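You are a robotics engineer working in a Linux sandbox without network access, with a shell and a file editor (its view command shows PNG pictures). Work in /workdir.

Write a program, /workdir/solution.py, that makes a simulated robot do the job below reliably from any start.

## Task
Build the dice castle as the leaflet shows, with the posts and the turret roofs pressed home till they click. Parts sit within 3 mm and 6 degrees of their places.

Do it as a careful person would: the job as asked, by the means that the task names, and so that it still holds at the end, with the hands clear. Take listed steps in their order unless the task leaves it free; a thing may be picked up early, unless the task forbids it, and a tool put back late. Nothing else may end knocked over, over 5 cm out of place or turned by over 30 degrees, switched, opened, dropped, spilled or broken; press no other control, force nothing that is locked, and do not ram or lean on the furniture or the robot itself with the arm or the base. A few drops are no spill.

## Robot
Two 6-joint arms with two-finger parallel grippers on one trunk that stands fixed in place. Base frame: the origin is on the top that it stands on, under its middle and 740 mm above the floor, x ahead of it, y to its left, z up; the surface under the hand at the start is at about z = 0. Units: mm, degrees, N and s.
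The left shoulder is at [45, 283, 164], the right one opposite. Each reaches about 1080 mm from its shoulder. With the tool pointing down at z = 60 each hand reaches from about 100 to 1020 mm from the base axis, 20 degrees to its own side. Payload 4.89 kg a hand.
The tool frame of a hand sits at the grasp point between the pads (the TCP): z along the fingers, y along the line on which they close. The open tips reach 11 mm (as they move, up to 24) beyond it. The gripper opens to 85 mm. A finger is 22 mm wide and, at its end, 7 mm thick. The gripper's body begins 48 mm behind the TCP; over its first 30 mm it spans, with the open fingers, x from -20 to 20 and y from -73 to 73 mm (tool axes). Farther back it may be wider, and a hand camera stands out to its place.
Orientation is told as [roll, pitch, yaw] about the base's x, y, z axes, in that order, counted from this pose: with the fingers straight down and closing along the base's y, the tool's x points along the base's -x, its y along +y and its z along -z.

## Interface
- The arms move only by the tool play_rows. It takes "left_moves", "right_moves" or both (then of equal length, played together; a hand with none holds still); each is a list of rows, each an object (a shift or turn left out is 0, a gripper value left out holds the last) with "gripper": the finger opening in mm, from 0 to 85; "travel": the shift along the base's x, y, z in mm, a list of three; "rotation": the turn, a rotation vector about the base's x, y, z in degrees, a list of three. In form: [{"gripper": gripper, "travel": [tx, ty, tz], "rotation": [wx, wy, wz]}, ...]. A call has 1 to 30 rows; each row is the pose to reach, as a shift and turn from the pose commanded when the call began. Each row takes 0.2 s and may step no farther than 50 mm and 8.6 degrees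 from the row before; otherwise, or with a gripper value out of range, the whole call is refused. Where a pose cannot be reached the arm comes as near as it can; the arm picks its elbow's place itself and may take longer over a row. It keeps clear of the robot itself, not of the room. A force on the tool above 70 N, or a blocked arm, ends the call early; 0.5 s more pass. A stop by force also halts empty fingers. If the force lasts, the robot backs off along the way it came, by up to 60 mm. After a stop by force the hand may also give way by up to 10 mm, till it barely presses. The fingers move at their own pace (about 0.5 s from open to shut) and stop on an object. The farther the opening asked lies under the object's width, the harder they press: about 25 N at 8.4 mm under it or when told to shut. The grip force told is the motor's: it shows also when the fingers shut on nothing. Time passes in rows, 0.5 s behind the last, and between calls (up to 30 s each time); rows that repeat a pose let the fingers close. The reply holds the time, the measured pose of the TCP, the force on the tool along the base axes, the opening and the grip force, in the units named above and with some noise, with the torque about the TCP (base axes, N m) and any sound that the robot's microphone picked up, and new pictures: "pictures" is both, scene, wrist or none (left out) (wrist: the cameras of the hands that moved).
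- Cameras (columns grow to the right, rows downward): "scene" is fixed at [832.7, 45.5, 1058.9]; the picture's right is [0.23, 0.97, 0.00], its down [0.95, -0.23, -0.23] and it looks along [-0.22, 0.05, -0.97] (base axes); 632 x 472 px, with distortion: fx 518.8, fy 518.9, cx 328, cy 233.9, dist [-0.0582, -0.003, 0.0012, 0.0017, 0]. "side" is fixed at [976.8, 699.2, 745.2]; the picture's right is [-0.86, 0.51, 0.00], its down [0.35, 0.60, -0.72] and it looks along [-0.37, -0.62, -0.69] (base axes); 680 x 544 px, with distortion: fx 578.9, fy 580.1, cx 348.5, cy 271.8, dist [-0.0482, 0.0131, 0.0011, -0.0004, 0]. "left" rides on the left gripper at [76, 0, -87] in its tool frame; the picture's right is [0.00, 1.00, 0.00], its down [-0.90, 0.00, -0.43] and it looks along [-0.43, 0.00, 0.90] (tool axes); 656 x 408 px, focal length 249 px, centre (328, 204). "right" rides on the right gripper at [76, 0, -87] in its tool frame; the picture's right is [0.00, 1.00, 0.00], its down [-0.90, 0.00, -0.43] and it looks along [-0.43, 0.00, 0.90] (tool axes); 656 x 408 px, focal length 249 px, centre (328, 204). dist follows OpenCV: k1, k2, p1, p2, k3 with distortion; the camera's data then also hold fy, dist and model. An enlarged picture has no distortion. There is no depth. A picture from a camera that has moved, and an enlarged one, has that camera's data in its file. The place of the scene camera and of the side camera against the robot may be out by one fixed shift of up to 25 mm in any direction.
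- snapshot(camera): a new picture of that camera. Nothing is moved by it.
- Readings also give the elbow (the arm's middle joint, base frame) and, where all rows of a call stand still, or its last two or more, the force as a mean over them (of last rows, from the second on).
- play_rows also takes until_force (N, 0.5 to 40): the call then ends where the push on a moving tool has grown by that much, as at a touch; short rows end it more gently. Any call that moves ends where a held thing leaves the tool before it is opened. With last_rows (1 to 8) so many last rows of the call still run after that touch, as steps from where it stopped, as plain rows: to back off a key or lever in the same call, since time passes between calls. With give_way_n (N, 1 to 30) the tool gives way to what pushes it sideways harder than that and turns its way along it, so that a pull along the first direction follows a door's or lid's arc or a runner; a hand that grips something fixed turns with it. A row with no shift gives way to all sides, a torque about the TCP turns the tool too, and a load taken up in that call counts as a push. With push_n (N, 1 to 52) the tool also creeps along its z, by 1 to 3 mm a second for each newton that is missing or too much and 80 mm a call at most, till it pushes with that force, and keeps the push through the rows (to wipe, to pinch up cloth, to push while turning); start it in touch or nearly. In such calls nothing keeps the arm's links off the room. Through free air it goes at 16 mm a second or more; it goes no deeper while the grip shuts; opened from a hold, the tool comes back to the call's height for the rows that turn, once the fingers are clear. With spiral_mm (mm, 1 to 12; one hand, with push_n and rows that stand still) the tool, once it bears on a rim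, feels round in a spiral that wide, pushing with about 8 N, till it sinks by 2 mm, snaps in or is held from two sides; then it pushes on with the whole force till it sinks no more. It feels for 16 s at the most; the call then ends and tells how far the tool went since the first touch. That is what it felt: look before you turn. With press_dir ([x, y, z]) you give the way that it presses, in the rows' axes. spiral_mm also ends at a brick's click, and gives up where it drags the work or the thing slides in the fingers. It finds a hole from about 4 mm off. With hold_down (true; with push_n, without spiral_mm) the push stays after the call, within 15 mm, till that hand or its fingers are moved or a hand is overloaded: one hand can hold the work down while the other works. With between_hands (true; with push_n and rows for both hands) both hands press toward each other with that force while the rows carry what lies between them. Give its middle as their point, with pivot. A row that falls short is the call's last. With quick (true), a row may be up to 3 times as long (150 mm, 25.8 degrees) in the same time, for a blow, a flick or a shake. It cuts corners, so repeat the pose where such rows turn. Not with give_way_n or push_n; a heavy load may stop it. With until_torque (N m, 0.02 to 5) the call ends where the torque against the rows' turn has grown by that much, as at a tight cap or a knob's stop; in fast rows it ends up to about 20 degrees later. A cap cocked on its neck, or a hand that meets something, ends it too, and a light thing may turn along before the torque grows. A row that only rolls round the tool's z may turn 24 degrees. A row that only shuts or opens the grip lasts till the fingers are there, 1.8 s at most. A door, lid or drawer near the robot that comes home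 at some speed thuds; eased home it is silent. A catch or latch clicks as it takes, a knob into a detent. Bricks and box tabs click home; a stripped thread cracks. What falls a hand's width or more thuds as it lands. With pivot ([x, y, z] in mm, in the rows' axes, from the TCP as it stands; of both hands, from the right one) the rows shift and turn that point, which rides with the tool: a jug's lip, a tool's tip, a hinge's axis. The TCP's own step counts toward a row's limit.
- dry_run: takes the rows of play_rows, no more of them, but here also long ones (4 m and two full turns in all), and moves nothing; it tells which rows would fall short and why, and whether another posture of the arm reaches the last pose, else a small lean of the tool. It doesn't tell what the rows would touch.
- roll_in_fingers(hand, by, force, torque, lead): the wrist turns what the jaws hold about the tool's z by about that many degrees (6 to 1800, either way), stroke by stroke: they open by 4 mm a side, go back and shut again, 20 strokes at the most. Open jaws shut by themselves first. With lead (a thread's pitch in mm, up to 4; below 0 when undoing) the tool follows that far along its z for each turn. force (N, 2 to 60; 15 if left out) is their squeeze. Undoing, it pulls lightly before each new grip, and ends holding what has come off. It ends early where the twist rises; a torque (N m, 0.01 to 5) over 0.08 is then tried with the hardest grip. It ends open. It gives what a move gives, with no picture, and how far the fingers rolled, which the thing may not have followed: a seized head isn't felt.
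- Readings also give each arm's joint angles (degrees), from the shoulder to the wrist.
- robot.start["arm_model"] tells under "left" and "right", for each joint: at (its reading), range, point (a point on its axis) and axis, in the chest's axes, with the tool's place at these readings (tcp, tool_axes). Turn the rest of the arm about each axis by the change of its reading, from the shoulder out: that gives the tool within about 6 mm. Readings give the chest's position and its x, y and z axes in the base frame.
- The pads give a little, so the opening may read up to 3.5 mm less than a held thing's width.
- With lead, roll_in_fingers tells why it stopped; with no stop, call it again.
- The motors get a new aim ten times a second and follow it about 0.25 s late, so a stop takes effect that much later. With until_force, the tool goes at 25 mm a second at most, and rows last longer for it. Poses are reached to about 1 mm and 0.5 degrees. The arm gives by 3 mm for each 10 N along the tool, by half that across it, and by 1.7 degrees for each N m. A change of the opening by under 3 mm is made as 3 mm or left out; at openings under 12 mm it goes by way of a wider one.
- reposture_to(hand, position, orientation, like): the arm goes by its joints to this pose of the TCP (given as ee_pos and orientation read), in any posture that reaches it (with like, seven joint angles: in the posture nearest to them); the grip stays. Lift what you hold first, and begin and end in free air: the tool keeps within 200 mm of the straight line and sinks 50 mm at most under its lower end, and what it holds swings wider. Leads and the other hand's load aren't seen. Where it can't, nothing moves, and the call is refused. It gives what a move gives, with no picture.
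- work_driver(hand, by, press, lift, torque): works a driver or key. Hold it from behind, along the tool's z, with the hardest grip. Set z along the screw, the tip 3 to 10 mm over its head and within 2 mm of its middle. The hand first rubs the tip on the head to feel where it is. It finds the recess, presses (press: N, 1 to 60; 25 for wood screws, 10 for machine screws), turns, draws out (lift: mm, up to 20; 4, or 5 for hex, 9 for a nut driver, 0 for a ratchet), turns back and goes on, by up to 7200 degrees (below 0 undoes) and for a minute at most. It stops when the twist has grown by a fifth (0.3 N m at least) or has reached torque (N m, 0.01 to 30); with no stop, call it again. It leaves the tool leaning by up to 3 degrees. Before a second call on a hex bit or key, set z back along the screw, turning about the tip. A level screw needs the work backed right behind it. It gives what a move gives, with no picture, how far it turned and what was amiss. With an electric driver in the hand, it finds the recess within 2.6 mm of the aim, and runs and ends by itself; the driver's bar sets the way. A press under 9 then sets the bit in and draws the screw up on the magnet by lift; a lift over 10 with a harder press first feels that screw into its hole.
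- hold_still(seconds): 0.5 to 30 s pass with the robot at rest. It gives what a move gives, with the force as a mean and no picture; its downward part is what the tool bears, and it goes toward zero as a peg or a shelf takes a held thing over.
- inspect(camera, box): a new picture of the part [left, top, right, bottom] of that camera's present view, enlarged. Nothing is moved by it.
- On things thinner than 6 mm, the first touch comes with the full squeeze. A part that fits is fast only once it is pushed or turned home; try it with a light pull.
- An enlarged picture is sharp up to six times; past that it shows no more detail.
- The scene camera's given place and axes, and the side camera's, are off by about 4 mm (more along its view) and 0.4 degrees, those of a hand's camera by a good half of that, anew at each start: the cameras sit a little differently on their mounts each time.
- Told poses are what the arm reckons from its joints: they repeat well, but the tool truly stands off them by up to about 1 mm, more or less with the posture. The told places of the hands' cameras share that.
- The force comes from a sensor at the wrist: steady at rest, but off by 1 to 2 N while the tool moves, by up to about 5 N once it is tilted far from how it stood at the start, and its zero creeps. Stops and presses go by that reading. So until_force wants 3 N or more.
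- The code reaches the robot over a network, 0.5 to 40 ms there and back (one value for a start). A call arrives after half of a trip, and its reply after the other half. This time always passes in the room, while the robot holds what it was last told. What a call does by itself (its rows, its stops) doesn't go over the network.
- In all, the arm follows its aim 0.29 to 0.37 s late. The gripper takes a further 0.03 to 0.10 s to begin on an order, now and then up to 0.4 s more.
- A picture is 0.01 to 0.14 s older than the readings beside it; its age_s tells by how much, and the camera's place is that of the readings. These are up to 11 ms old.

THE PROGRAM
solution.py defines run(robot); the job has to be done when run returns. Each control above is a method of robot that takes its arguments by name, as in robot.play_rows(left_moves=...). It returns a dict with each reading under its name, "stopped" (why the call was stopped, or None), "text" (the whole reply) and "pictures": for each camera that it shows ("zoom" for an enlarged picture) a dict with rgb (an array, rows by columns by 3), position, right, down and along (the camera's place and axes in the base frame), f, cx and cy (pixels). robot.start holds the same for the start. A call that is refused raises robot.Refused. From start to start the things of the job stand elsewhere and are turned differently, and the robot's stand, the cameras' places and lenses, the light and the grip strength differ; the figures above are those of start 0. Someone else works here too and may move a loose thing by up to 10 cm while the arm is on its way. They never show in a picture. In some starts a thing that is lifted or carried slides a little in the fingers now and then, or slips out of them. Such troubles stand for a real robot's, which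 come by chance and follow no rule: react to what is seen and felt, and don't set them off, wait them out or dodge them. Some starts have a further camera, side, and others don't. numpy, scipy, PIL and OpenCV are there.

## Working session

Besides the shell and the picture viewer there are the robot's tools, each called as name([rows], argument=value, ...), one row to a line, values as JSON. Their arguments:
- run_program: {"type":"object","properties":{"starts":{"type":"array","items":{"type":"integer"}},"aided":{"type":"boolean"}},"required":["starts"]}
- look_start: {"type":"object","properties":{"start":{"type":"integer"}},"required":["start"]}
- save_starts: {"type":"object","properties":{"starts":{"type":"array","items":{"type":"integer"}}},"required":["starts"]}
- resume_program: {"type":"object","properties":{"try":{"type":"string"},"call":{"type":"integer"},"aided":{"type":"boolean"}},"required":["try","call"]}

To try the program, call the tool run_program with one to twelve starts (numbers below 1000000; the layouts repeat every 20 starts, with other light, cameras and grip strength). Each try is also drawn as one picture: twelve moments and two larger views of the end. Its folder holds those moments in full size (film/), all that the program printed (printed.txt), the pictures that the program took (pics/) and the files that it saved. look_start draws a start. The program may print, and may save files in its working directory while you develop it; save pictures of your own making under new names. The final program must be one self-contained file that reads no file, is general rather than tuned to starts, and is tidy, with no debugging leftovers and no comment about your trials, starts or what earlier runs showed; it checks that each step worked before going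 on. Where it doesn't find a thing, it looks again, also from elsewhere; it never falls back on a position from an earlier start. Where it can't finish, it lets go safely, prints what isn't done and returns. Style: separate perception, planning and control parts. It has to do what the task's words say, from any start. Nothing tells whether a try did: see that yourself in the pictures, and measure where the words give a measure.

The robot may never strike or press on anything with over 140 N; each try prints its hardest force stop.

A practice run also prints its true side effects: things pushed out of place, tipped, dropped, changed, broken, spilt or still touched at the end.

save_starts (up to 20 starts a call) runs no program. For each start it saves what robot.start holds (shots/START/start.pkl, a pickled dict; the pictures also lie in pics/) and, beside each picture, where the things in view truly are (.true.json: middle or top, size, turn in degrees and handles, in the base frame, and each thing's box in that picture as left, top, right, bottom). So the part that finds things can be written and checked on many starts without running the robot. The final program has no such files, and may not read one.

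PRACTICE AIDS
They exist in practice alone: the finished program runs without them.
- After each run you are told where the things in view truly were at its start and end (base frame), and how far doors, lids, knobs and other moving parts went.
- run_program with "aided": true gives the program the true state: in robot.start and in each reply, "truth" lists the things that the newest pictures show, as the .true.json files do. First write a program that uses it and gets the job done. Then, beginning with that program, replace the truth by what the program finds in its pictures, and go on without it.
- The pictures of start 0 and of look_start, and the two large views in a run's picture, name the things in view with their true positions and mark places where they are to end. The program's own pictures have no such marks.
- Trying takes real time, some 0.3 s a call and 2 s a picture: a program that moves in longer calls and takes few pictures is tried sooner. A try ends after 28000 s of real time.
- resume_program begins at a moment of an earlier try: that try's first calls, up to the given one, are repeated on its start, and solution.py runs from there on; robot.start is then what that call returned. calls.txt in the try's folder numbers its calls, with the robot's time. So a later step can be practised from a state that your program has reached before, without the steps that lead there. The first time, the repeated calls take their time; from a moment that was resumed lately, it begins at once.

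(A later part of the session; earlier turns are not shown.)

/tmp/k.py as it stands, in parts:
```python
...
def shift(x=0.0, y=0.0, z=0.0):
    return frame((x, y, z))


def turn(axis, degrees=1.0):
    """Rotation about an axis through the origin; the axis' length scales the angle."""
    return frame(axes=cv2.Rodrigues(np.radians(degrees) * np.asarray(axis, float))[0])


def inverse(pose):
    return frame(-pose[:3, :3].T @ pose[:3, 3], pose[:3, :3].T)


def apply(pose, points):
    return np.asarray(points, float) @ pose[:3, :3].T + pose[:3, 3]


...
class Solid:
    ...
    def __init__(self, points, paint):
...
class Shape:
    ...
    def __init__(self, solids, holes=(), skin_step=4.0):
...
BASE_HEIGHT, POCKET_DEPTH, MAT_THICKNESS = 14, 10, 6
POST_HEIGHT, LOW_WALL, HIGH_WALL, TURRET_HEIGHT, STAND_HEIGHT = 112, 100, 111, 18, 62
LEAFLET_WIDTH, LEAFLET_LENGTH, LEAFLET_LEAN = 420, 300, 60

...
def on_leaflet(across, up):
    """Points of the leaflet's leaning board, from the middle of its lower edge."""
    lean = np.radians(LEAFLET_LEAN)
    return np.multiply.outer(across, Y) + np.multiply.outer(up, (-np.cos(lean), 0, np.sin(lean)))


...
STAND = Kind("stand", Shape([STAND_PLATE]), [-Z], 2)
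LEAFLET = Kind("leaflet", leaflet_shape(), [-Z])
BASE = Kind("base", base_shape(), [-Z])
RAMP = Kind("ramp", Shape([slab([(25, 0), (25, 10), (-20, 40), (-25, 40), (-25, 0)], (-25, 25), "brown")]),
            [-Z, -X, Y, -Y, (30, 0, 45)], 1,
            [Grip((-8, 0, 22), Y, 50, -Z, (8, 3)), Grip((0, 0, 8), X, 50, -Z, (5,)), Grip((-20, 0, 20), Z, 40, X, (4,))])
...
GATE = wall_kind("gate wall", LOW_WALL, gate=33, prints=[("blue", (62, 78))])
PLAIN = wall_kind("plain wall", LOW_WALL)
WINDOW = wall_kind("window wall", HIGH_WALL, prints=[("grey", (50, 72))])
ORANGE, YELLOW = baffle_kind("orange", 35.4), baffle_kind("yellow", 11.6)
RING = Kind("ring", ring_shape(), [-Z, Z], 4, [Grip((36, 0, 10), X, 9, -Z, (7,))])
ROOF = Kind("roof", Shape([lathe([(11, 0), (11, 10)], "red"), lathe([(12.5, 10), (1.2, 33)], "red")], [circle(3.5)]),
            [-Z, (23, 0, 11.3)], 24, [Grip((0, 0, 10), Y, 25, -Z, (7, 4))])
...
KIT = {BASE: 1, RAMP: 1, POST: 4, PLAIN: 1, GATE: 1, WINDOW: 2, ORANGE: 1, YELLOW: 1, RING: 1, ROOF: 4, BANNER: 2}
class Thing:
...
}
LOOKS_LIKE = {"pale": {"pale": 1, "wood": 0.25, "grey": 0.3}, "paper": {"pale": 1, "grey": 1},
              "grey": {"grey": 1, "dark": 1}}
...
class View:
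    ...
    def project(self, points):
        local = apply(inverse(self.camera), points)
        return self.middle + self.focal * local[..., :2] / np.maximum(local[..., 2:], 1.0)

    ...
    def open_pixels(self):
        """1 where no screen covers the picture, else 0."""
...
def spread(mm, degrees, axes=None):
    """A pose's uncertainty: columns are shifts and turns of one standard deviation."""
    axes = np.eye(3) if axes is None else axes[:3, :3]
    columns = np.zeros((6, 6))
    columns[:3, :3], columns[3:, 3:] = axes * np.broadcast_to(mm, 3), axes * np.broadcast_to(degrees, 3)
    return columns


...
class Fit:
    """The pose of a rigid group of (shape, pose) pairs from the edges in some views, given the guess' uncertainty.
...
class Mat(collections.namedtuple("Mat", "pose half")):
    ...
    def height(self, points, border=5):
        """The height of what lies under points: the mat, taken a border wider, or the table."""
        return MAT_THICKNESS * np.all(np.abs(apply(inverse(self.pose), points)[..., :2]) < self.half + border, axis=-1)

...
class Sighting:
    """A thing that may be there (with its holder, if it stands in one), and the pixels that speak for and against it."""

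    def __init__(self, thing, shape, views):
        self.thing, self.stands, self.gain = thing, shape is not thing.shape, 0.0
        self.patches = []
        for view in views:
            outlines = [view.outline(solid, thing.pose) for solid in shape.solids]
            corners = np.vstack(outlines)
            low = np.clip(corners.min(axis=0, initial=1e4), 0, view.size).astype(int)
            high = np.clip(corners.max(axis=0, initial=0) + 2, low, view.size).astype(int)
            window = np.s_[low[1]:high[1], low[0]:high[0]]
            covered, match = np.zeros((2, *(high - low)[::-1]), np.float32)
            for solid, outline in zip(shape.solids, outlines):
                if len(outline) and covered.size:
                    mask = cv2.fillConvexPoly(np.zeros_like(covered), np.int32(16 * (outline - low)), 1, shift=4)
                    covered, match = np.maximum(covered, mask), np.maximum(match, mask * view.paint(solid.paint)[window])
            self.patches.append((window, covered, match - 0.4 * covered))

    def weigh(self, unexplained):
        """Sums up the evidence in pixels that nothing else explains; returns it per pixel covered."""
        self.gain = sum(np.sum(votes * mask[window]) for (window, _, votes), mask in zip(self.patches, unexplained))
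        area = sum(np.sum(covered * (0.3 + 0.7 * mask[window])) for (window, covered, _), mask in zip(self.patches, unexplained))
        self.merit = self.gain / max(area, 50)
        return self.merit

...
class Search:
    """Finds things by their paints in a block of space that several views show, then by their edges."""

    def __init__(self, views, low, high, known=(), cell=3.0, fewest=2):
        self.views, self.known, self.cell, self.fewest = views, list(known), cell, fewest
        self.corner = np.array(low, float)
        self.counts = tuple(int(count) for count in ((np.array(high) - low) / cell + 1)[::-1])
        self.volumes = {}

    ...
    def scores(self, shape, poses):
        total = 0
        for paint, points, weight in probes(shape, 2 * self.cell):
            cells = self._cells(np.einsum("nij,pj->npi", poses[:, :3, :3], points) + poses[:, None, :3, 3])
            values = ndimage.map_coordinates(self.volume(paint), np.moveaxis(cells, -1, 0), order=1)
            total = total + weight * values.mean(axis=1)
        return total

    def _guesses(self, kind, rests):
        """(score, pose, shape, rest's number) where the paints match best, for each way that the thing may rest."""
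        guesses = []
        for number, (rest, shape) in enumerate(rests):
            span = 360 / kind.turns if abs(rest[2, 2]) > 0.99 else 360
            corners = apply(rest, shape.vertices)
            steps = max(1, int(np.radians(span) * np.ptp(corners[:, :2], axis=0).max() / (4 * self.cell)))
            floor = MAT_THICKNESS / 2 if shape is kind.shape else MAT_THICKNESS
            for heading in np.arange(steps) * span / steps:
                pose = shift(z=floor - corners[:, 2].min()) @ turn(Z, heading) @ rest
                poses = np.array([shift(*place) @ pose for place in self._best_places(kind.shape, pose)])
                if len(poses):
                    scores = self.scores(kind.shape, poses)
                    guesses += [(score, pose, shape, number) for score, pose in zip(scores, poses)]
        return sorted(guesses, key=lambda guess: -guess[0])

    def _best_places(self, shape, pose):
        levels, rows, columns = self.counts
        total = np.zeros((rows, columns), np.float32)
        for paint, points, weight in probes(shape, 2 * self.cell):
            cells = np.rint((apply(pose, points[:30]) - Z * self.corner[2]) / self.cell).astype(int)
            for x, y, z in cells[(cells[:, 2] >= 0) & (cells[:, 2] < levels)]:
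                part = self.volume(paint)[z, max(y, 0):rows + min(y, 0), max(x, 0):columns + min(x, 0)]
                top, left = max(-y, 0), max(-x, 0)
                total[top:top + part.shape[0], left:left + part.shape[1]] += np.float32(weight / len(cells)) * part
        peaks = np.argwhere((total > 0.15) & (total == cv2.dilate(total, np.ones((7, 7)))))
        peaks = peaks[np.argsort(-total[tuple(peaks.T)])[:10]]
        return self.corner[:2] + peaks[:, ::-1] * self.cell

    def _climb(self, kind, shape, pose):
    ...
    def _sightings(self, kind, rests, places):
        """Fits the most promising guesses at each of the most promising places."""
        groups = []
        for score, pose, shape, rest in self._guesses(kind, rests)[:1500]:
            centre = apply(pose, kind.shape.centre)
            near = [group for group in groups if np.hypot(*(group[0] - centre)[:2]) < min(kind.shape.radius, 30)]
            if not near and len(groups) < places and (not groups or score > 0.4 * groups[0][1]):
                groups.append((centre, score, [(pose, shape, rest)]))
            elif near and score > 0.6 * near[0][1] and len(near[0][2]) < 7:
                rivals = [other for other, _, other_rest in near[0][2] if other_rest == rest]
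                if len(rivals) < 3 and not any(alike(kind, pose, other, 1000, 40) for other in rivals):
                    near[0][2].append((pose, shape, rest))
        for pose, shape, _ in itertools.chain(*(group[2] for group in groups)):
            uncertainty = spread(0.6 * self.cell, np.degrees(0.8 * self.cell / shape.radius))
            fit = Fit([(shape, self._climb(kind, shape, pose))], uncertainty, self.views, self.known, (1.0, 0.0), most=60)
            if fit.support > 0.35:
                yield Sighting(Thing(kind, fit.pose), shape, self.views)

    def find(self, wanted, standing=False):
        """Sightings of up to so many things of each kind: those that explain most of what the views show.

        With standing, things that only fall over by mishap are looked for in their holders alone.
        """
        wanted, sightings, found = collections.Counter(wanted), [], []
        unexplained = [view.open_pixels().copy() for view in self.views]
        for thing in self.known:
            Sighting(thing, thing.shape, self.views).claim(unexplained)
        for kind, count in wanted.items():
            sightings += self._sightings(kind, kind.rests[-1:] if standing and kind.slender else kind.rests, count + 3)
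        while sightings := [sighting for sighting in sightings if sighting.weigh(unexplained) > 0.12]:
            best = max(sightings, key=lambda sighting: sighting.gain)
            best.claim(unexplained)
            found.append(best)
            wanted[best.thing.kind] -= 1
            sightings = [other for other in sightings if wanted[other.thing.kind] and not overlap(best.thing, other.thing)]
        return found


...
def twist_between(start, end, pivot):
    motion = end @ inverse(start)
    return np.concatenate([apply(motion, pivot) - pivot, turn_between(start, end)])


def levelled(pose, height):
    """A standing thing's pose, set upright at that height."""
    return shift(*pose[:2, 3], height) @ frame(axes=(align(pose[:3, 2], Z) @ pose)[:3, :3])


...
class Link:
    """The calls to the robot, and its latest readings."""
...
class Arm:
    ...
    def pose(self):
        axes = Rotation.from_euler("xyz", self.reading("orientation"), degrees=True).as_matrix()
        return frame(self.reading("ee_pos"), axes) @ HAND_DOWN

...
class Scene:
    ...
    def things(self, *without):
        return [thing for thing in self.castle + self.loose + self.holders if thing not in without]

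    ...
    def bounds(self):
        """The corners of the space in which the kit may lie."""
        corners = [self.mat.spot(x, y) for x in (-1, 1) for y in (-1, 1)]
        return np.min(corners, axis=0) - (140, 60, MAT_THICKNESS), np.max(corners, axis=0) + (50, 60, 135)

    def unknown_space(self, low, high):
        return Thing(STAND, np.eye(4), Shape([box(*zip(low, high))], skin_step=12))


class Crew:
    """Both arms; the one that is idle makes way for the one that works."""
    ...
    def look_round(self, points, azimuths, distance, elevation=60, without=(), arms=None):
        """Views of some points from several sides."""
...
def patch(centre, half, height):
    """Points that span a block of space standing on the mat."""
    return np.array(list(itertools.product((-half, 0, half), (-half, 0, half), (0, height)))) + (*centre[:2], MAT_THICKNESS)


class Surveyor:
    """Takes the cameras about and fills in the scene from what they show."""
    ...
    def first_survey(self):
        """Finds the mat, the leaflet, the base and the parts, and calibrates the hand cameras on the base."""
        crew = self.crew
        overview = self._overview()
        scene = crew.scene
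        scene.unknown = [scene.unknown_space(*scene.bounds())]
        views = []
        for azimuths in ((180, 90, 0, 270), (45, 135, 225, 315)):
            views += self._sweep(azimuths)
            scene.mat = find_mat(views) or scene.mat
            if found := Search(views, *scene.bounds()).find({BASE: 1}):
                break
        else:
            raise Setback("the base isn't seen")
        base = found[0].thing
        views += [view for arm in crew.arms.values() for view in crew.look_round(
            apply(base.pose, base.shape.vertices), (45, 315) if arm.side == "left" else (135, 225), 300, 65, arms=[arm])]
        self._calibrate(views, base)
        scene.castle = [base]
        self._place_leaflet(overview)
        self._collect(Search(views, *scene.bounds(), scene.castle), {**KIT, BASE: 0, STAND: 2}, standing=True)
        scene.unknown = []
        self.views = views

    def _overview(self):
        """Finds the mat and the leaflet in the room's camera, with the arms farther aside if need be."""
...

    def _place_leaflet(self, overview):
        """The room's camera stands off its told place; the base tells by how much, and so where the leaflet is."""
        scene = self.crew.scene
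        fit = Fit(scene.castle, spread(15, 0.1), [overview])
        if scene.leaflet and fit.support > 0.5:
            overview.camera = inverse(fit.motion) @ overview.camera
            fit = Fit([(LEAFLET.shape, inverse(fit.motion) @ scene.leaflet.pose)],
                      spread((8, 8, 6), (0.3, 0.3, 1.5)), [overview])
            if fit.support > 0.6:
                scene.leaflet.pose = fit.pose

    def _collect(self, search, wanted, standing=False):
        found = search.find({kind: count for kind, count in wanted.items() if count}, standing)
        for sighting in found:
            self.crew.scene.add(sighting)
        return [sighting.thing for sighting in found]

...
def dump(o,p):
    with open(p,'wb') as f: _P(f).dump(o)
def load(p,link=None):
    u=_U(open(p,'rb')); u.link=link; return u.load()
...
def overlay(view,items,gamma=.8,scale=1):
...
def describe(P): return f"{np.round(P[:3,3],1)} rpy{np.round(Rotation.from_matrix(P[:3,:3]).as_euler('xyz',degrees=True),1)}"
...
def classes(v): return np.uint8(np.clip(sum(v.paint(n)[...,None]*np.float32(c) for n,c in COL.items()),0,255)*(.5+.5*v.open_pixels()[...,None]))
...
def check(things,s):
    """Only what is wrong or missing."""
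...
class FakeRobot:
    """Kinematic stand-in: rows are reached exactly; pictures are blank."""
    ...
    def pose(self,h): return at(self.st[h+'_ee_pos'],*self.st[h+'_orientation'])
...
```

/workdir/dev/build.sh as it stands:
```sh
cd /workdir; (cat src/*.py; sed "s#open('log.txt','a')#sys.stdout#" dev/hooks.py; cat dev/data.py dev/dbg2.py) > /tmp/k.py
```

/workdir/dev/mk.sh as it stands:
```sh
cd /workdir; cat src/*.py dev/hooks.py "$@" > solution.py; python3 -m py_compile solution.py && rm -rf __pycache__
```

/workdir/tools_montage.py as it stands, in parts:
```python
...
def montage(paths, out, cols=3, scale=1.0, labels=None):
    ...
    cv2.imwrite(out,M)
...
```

View /workdir/m1.png

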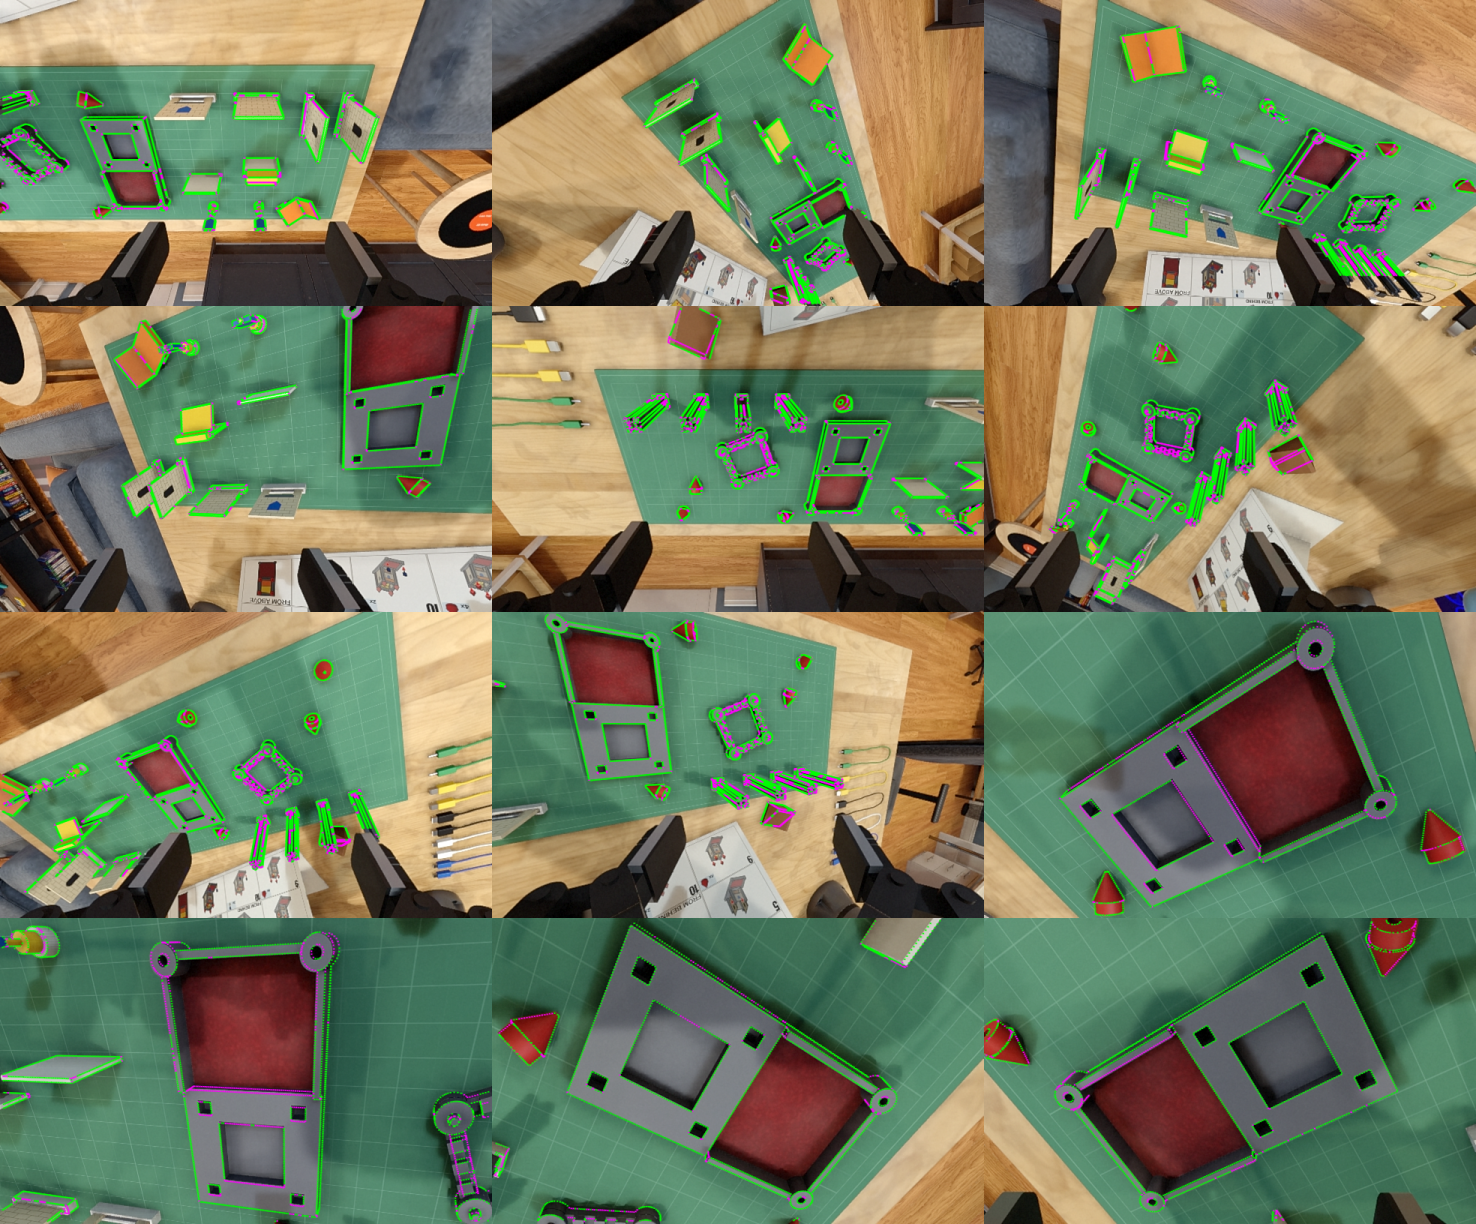

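```bash
cd /workdir; cat > /tmp/t3.py <<'EOF'
exec(open('/tmp/k.py').read())
ims=[]
for s in (0,5,11,13):
    crew,V=load(f'/workdir/runs/008_start{s}/survey.pkl'); sc=crew.scene
    r=FakeRobot(s); c2=Crew(Link(r)); ov=Surveyor(c2)._overview(); L0=c2.scene.leaflet.pose
    fit=Fit(sc.things(),spread(13,.4),[ov],pivot=ov.camera[:3,3],most=120)
    print(s,'cam shift',np.round(twist_between(ov.camera,inverse(fit.motion)@ov.camera,ov.camera[:3,3]),1),'%.2f'%fit.support,np.round(np.sqrt(np.diag(fit.covariance)),1))
    ov.camera=inverse(fit.motion)@ov.camera
    for sp in ((8,8,12),(8,8,1)):
        f=Fit([(LEAFLET.shape,levelled(inverse(fit.motion)@L0,0))],spread(sp,(.3,.3,1.5)),[ov]); print('   ',describe(L0),describe(f.pose),'%.2f'%f.support)
    g=Fit([(LEAFLET.shape,f.pose)],spread(8,1.5),V); print('    hands',describe(g.pose),'%.2f'%g.support)
    ims.append(overlay(ov,[(LEAFLET.shape,f.pose)]+sc.things()))
montage(ims,'m1.png',2,1)
EOF
python3 /tmp/t3.py
```

```text
0 cam shift [-9.4  3.2  9.2 -0.   0.2 -0.2] 0.60 [5.6 5.7 2.7 0.3 0.3 0.1]
    [368.1 117.7   0. ] rpy[ 0.  -0.  10.4] [354.9 122.2  10.8] rpy[ 0.1 -0.  10.1] 0.99
    [368.1 117.7   0. ] rpy[ 0.  -0.  10.4] [350.7 120.7   1.2] rpy[ 0.1 -0.4 10. ] 0.84
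    hands [353.  124.3   6.4] rpy[ 0.2 -1.1  9.9] 0.95
5 cam shift [  2.4 -12.6  13.8  -0.3   0.   -0.3] 0.62 [5.4 5.6 3.3 0.3 0.3 0.2]
    [371.8 -37.8   0. ] rpy[ 0.  0. 10.] [371.1 -52.    7.2] rpy[-0.  -0.   9.9] 0.99
    [371.8 -37.8   0. ] rpy[ 0.  0. 10.] [367.3 -51.9   1.3] rpy[-0.  -0.3 10. ] 0.98
    hands [370.2 -51.7   5.4] rpy[ 0.1 -0.3  9.9] 0.89
11 cam shift [-1.1 11.7  8.8  0.1  0.   0.2] 0.65 [5.4 5.2 3.8 0.3 0.3 0.1]
    [367.6 102.4   0. ] rpy[0. 0. 3.] [366.9 113.7   8.3] rpy[-0.1  0.   3.3] 0.97
    [367.6 102.4   0. ] rpy[0. 0. 3.] [363.8 111.6   1.5] rpy[-0.2 -0.2  3.6] 0.92
    hands [367.  111.5   7.1] rpy[ 0.3 -1.1  3.4] 0.90
13 cam shift [-7.2 -7.8 16.2 -0.1  0.2  0. ] 0.63 [5.  5.2 2.9 0.3 0.3 0.1]
    [388.2  86.2   0. ] rpy[-0.   0.  11.7] [372.3  75.2   8.3] rpy[-0.   0.  11.7] 0.97
    [388.2  86.2   0. ] rpy[-0.   0.  11.7] [3.675e+02 7.360e+01 2.000e-01] rpy[-0.   0.  11.7] 0.93
    hands [370.2  74.9   4.7] rpy[-0.4 -0.5 12.2] 0.90
```

```bash
cd /workdir; python3 - <<'EOF'
p='src/c_kit.py'; s=open(p).read()
s=s.replace("LEAFLET_WIDTH, LEAFLET_LENGTH, LEAFLET_LEAN = 420, 300, 60","LEAFLET_WIDTH, LEAFLET_LENGTH, LEAFLET_LEAN, LEAFLET_FOOT = 420, 300, 60, 7")
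s=s.replace('''from the middle of its lower edge."""''','''from the table under the middle of its lower edge."""''')
s=s.replace("np.multiply.outer(up, (-np.cos(lean), 0, np.sin(lean)))","np.multiply.outer(up, (-np.cos(lean), 0, np.sin(lean))) + LEAFLET_FOOT * Z")
open(p,'w').write(s)
p='src/j_survey.py'; s=open(p).read()
s=s.replace("        self._place_leaflet(overview)\n","").replace("        scene.unknown = []\n","        self._place_leaflet(overview, views)\n        scene.unknown = []\n")
a=s.index("    def _place_leaflet"); b=s.index("    def _collect")
s=s[:a]+'''    def _place_leaflet(self, overview, views):
        """The room's camera stands off its told place; the kit tells by how much, and so where the leaflet is."""
        scene = self.crew.scene
        kit = Fit(scene.things(), spread(13, 0.4), [overview], most=120, pivot=overview.camera[:3, 3])
        if scene.leaflet and kit.support > 0.4:
            overview.camera = inverse(kit.motion) @ overview.camera
            guess = Thing(LEAFLET, levelled(inverse(kit.motion) @ scene.leaflet.pose, 0))
            fit = Fit([guess], spread((8, 8, 1), (0.2, 0.2, 1.5)), [overview])
            scene.leaflet.pose = fit.pose if fit.support > 0.6 else guess.pose

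'''+s[b:]
open(p,'w').write(s)
EOF
sh dev/build.sh; cat > /tmp/t4.py <<'EOF'
exec(open('/tmp/k.py').read())
s=13
crew,V=load(f'/workdir/runs/008_start{s}/survey.pkl'); sc=crew.scene
se=Search(V,*sc.bounds(),sc.castle)
un=[v.open_pixels().copy() for v in V]
for k in (GATE,PLAIN,WINDOW,STAND):
    G=se._guesses(k,k.rests[-1:])
    print(k.name,[(round(float(g[0]),2),np.round(g[1][:2,3]).astype(int).tolist()) for g in G[:8]])
    for si in se._sightings(k,k.rests[-1:],4): si.weigh(un); print('   ',describe(si.thing.pose),'%.2f %.0f'%(si.merit,si.gain))
P=shift(500,175,6)@turn(Y,1)
f=Fit([(GATE.rests[-1][1],P)],spread(2,2),V); print(describe(f.pose),f.support); si=Sighting(Thing(GATE,f.pose),GATE.rests[-1][1],V); print(si.weigh(un),si.gain, se.scores(GATE.shape,f.pose[None]))
ims=[]
for v in V[:4]+[V[4],V[6]]:
    c=v.project(apply(f.pose,(0,0,50))).astype(int); sl=np.s_[max(c[1]-60,0):c[1]+60,max(c[0]-60,0):c[0]+60]
    if v.rgb[sl].size: ims+= [v.rgb[sl][...,::-1],classes(v)[sl]]
montage(ims,'m1.png',4,2.5)
EOF
python3 /tmp/t4.py
```

```text
gate wall [(0.35, [317, -150]), (0.34, [317, -162]), (0.31, [320, -162]), (0.31, [317, -120]), (0.3, [344, -138]), (0.3, [500, 174]), (0.29, [530, 357]), (0.28, [317, -102])]
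    [500.4 175.    5.9] rpy[0.2 1.7 0. ] 0.16 2404
    [530.8 359.7   5.7] rpy[ 0.1 -0.8 89.4] 0.29 2811
plain wall [(0.53, [344, -138]), (0.53, [347, -138]), (0.51, [344, -153]), (0.5, [350, -144]), (0.5, [344, -141]), (0.49, [344, -150]), (0.47, [500, 273]), (0.47, [341, -144])]
    [500.7 275.3   5.7] rpy[ 0.2  1.3 -0.2] 0.23 2907
    [530.8 359.6   5.5] rpy[ 0.1 -0.8 89.7] 0.30 2973
window wall [(0.36, [350, -138]), (0.35, [347, -138]), (0.35, [314, -144]), (0.35, [323, -132]), (0.35, [341, -150]), (0.35, [344, -135]), (0.34, [317, -144]), (0.34, [314, -120])]
    [530.9 359.8   5.6] rpy[-0.1 -1.  89.3] 0.33 3633
stand [(0.59, [347, -132]), (0.58, [347, -141]), (0.57, [344, -144]), (0.55, [341, -147]), (0.55, [320, -150]), (0.54, [314, -138]), (0.53, [344, -135]), (0.53, [344, -135])]
    [ 345.  -131.9   65.6] rpy[-3.6 -8.3 80.8] 0.28 510
    [531.3 360.1  61.9] rpy[-1.6 -3.2 87.4] 0.32 1715
    [494.9 274.   65.8] rpy[ 0.4  1.2 13.4] 0.29 1847
[500.5 175.    6. ] rpy[ 0.1  1.7 -0.1] 0.7768515549855723
0.15963008 2390.1252 [0.29006511]
```

View /workdir/m1.png

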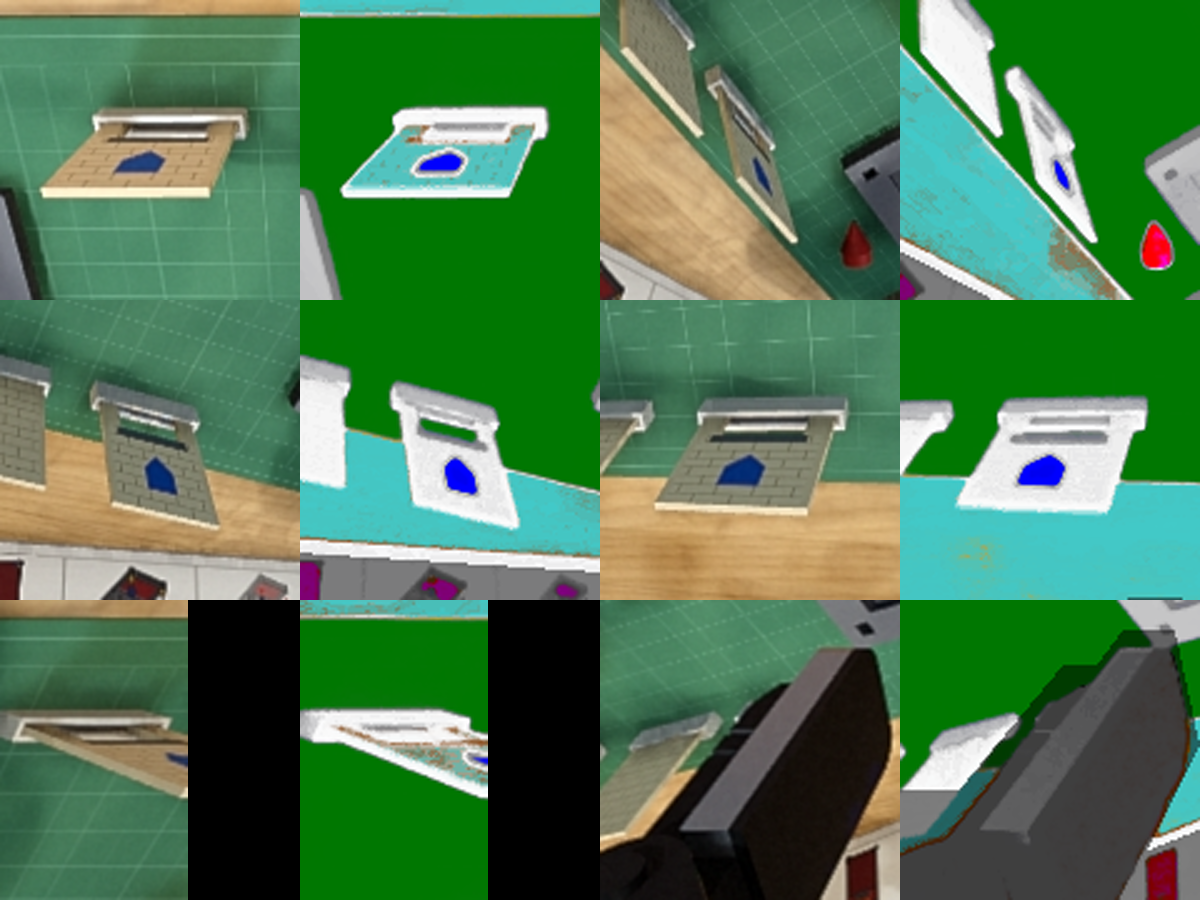

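```bash
cd /workdir; python3 - <<'EOF'
p='src/d_fit.py'; s=open(p).read()
s=s.replace('"wood": 0.25','"wood": 0.42')
open(p,'w').write(s)
p='src/e_find.py'; s=open(p).read()
s=s.replace('''    def __init__(self, thing, shape, views):
        self.thing, self.stands, self.gain = thing, shape is not thing.shape, 0.0
''','''    def __init__(self, thing, shape, views, quality=1.0):
        self.thing, self.quality, self.gain = thing, quality, 0.0
        self.stands = shape is not thing.shape
''')
s=s.replace('''    def __init__(self, views, low, high, known=(), cell=3.0, fewest=2):
        self.views, self.known, self.cell, self.fewest = views, list(known), cell, fewest
''','''    def __init__(self, views, mat, low, high, known=(), cell=3.0, fewest=2):
        self.views, self.mat, self.known, self.cell, self.fewest = views, mat, list(known), cell, fewest
''')
s=s.replace('''            floor = MAT_THICKNESS / 2 if shape is kind.shape else MAT_THICKNESS
''','''            on_mat = shape is not kind.shape or kind in (BASE, STAND)
            floor = MAT_THICKNESS if on_mat else MAT_THICKNESS / 2
''')
s=s.replace("self._best_places(kind.shape, pose)])","self._best_places(kind.shape, pose, on_mat)])")
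s=s.replace("def _best_places(self, shape, pose):","def _best_places(self, shape, pose, on_mat):")
s=s.replace('''        peaks = peaks[np.argsort(-total[tuple(peaks.T)])[:10]]
        return self.corner[:2] + peaks[:, ::-1] * self.cell
''','''        peaks = peaks[np.argsort(-total[tuple(peaks.T)])]
        places = self.corner + np.column_stack([peaks[:, ::-1], np.zeros(len(peaks))]) * self.cell
        return (places[self.mat.height(places) > 0] if on_mat else places)[:10, :2]
''')
s=s.replace("yield Sighting(Thing(kind, fit.pose), shape, self.views)","yield Sighting(Thing(kind, fit.pose), shape, self.views, fit.quality)")
s=s.replace("key=lambda sighting: sighting.gain)","key=lambda sighting: sighting.gain * sighting.quality)")
open(p,'w').write(s)
p='src/j_survey.py'; s=open(p).read()
s=s.replace("Search(views, *scene.bounds()","Search(views, scene.mat, *scene.bounds()")
s+='''
    def search_near(self, kind, centre, half, height):
        """Looks for a thing round a place from several sides; adds it to the scene and returns it, or None."""
        scene = self.crew.scene
        points = patch(centre, half, height)
        scene.unknown = [scene.unknown_space(points.min(axis=0), points.max(axis=0))]
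        try:
            views = self.crew.look_round(points, (30, 150, 270), max(210, 2.5 * half), 50)
        finally:
            scene.unknown = []
        self.views = views
        low, high = points.min(axis=0) - (10, 10, MAT_THICKNESS), points.max(axis=0) + 10
        search = Search(views, scene.mat, low, high, scene.things(), float(np.clip(half / 25, 1.5, 3)))
        return next(iter(self._collect(search, {kind: 1})), None)

    def examine(self, thing):
        """Takes a closer look at a loose thing; returns it as it is now found, or None."""
        self.crew.scene.loose.remove(thing)
        top = apply(thing.pose, thing.shape.vertices)[:, 2].max()
        return self.search_near(thing.kind, thing.centre, thing.shape.radius + 12, max(top, 45))
'''
open(p,'w').write(s)
EOF
cat > dev/r1.py <<'EOF'

def run(robot):
    link=Link(robot); crew=Crew(link); s=Surveyor(crew)
    ocal=Surveyor._calibrate
    def cal(self,views,base):
        dump((crew,views,base),'raw.pkl'); ocal(self,views,base)
    Surveyor._calibrate=cal
    s.first_survey()
    dump((crew,s.views),'survey.pkl')
    E=[]
    for t in list(crew.scene.loose):
        if t.kind in (RAMP,RING,ROOF) or (t.kind is ORANGE and t.pose[2,2]<.9):
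            n=s.examine(t); E.append((t,n,s.views))
            if n is None: crew.scene.loose.append(t)
    dump((crew,E),'examine.pkl')
    print([len(e[2]) for e in E],len(crew.scene.loose),'loose',round(link.readings['t']),'s')
EOF
sh dev/build.sh; cat > /tmp/t5.py <<'EOF'
exec(open('/tmp/k.py').read())
for f in sys.argv[1:]:
    s=int(f.split('start')[1]); t=time.time()
    crew,V=load(f'{f}/survey.pkl'); sc=crew.scene; sc.loose=[]; sc.holders=[]
    Surveyor(crew)._collect(Search(V,sc.mat,*sc.bounds(),sc.castle),{**KIT,BASE:0,STAND:2},True)
    print('%.0fs'%(time.time()-t),len(sc.holders),end=' '); check(sc.loose,s)
EOF
python3 /tmp/t5.py runs/008*; sh dev/mk.sh dev/r1.py
```

```text
13s 12 0 18 med 1.0 
12s 12 11 18 med 1.8 ramp e[ -3  -6 -13] t147/0 | ring e[ 0 -1 -8] t179/0 | post e[ 1 -1 -4] t1/0 | post e[ 0  0 -5] t1/0
12s 12 13 18 med 1.2 post e[ 0 -1 -4] t1/0
12s 12 5 18 med 0.8 ramp e[-1  0  0] t76/0
```

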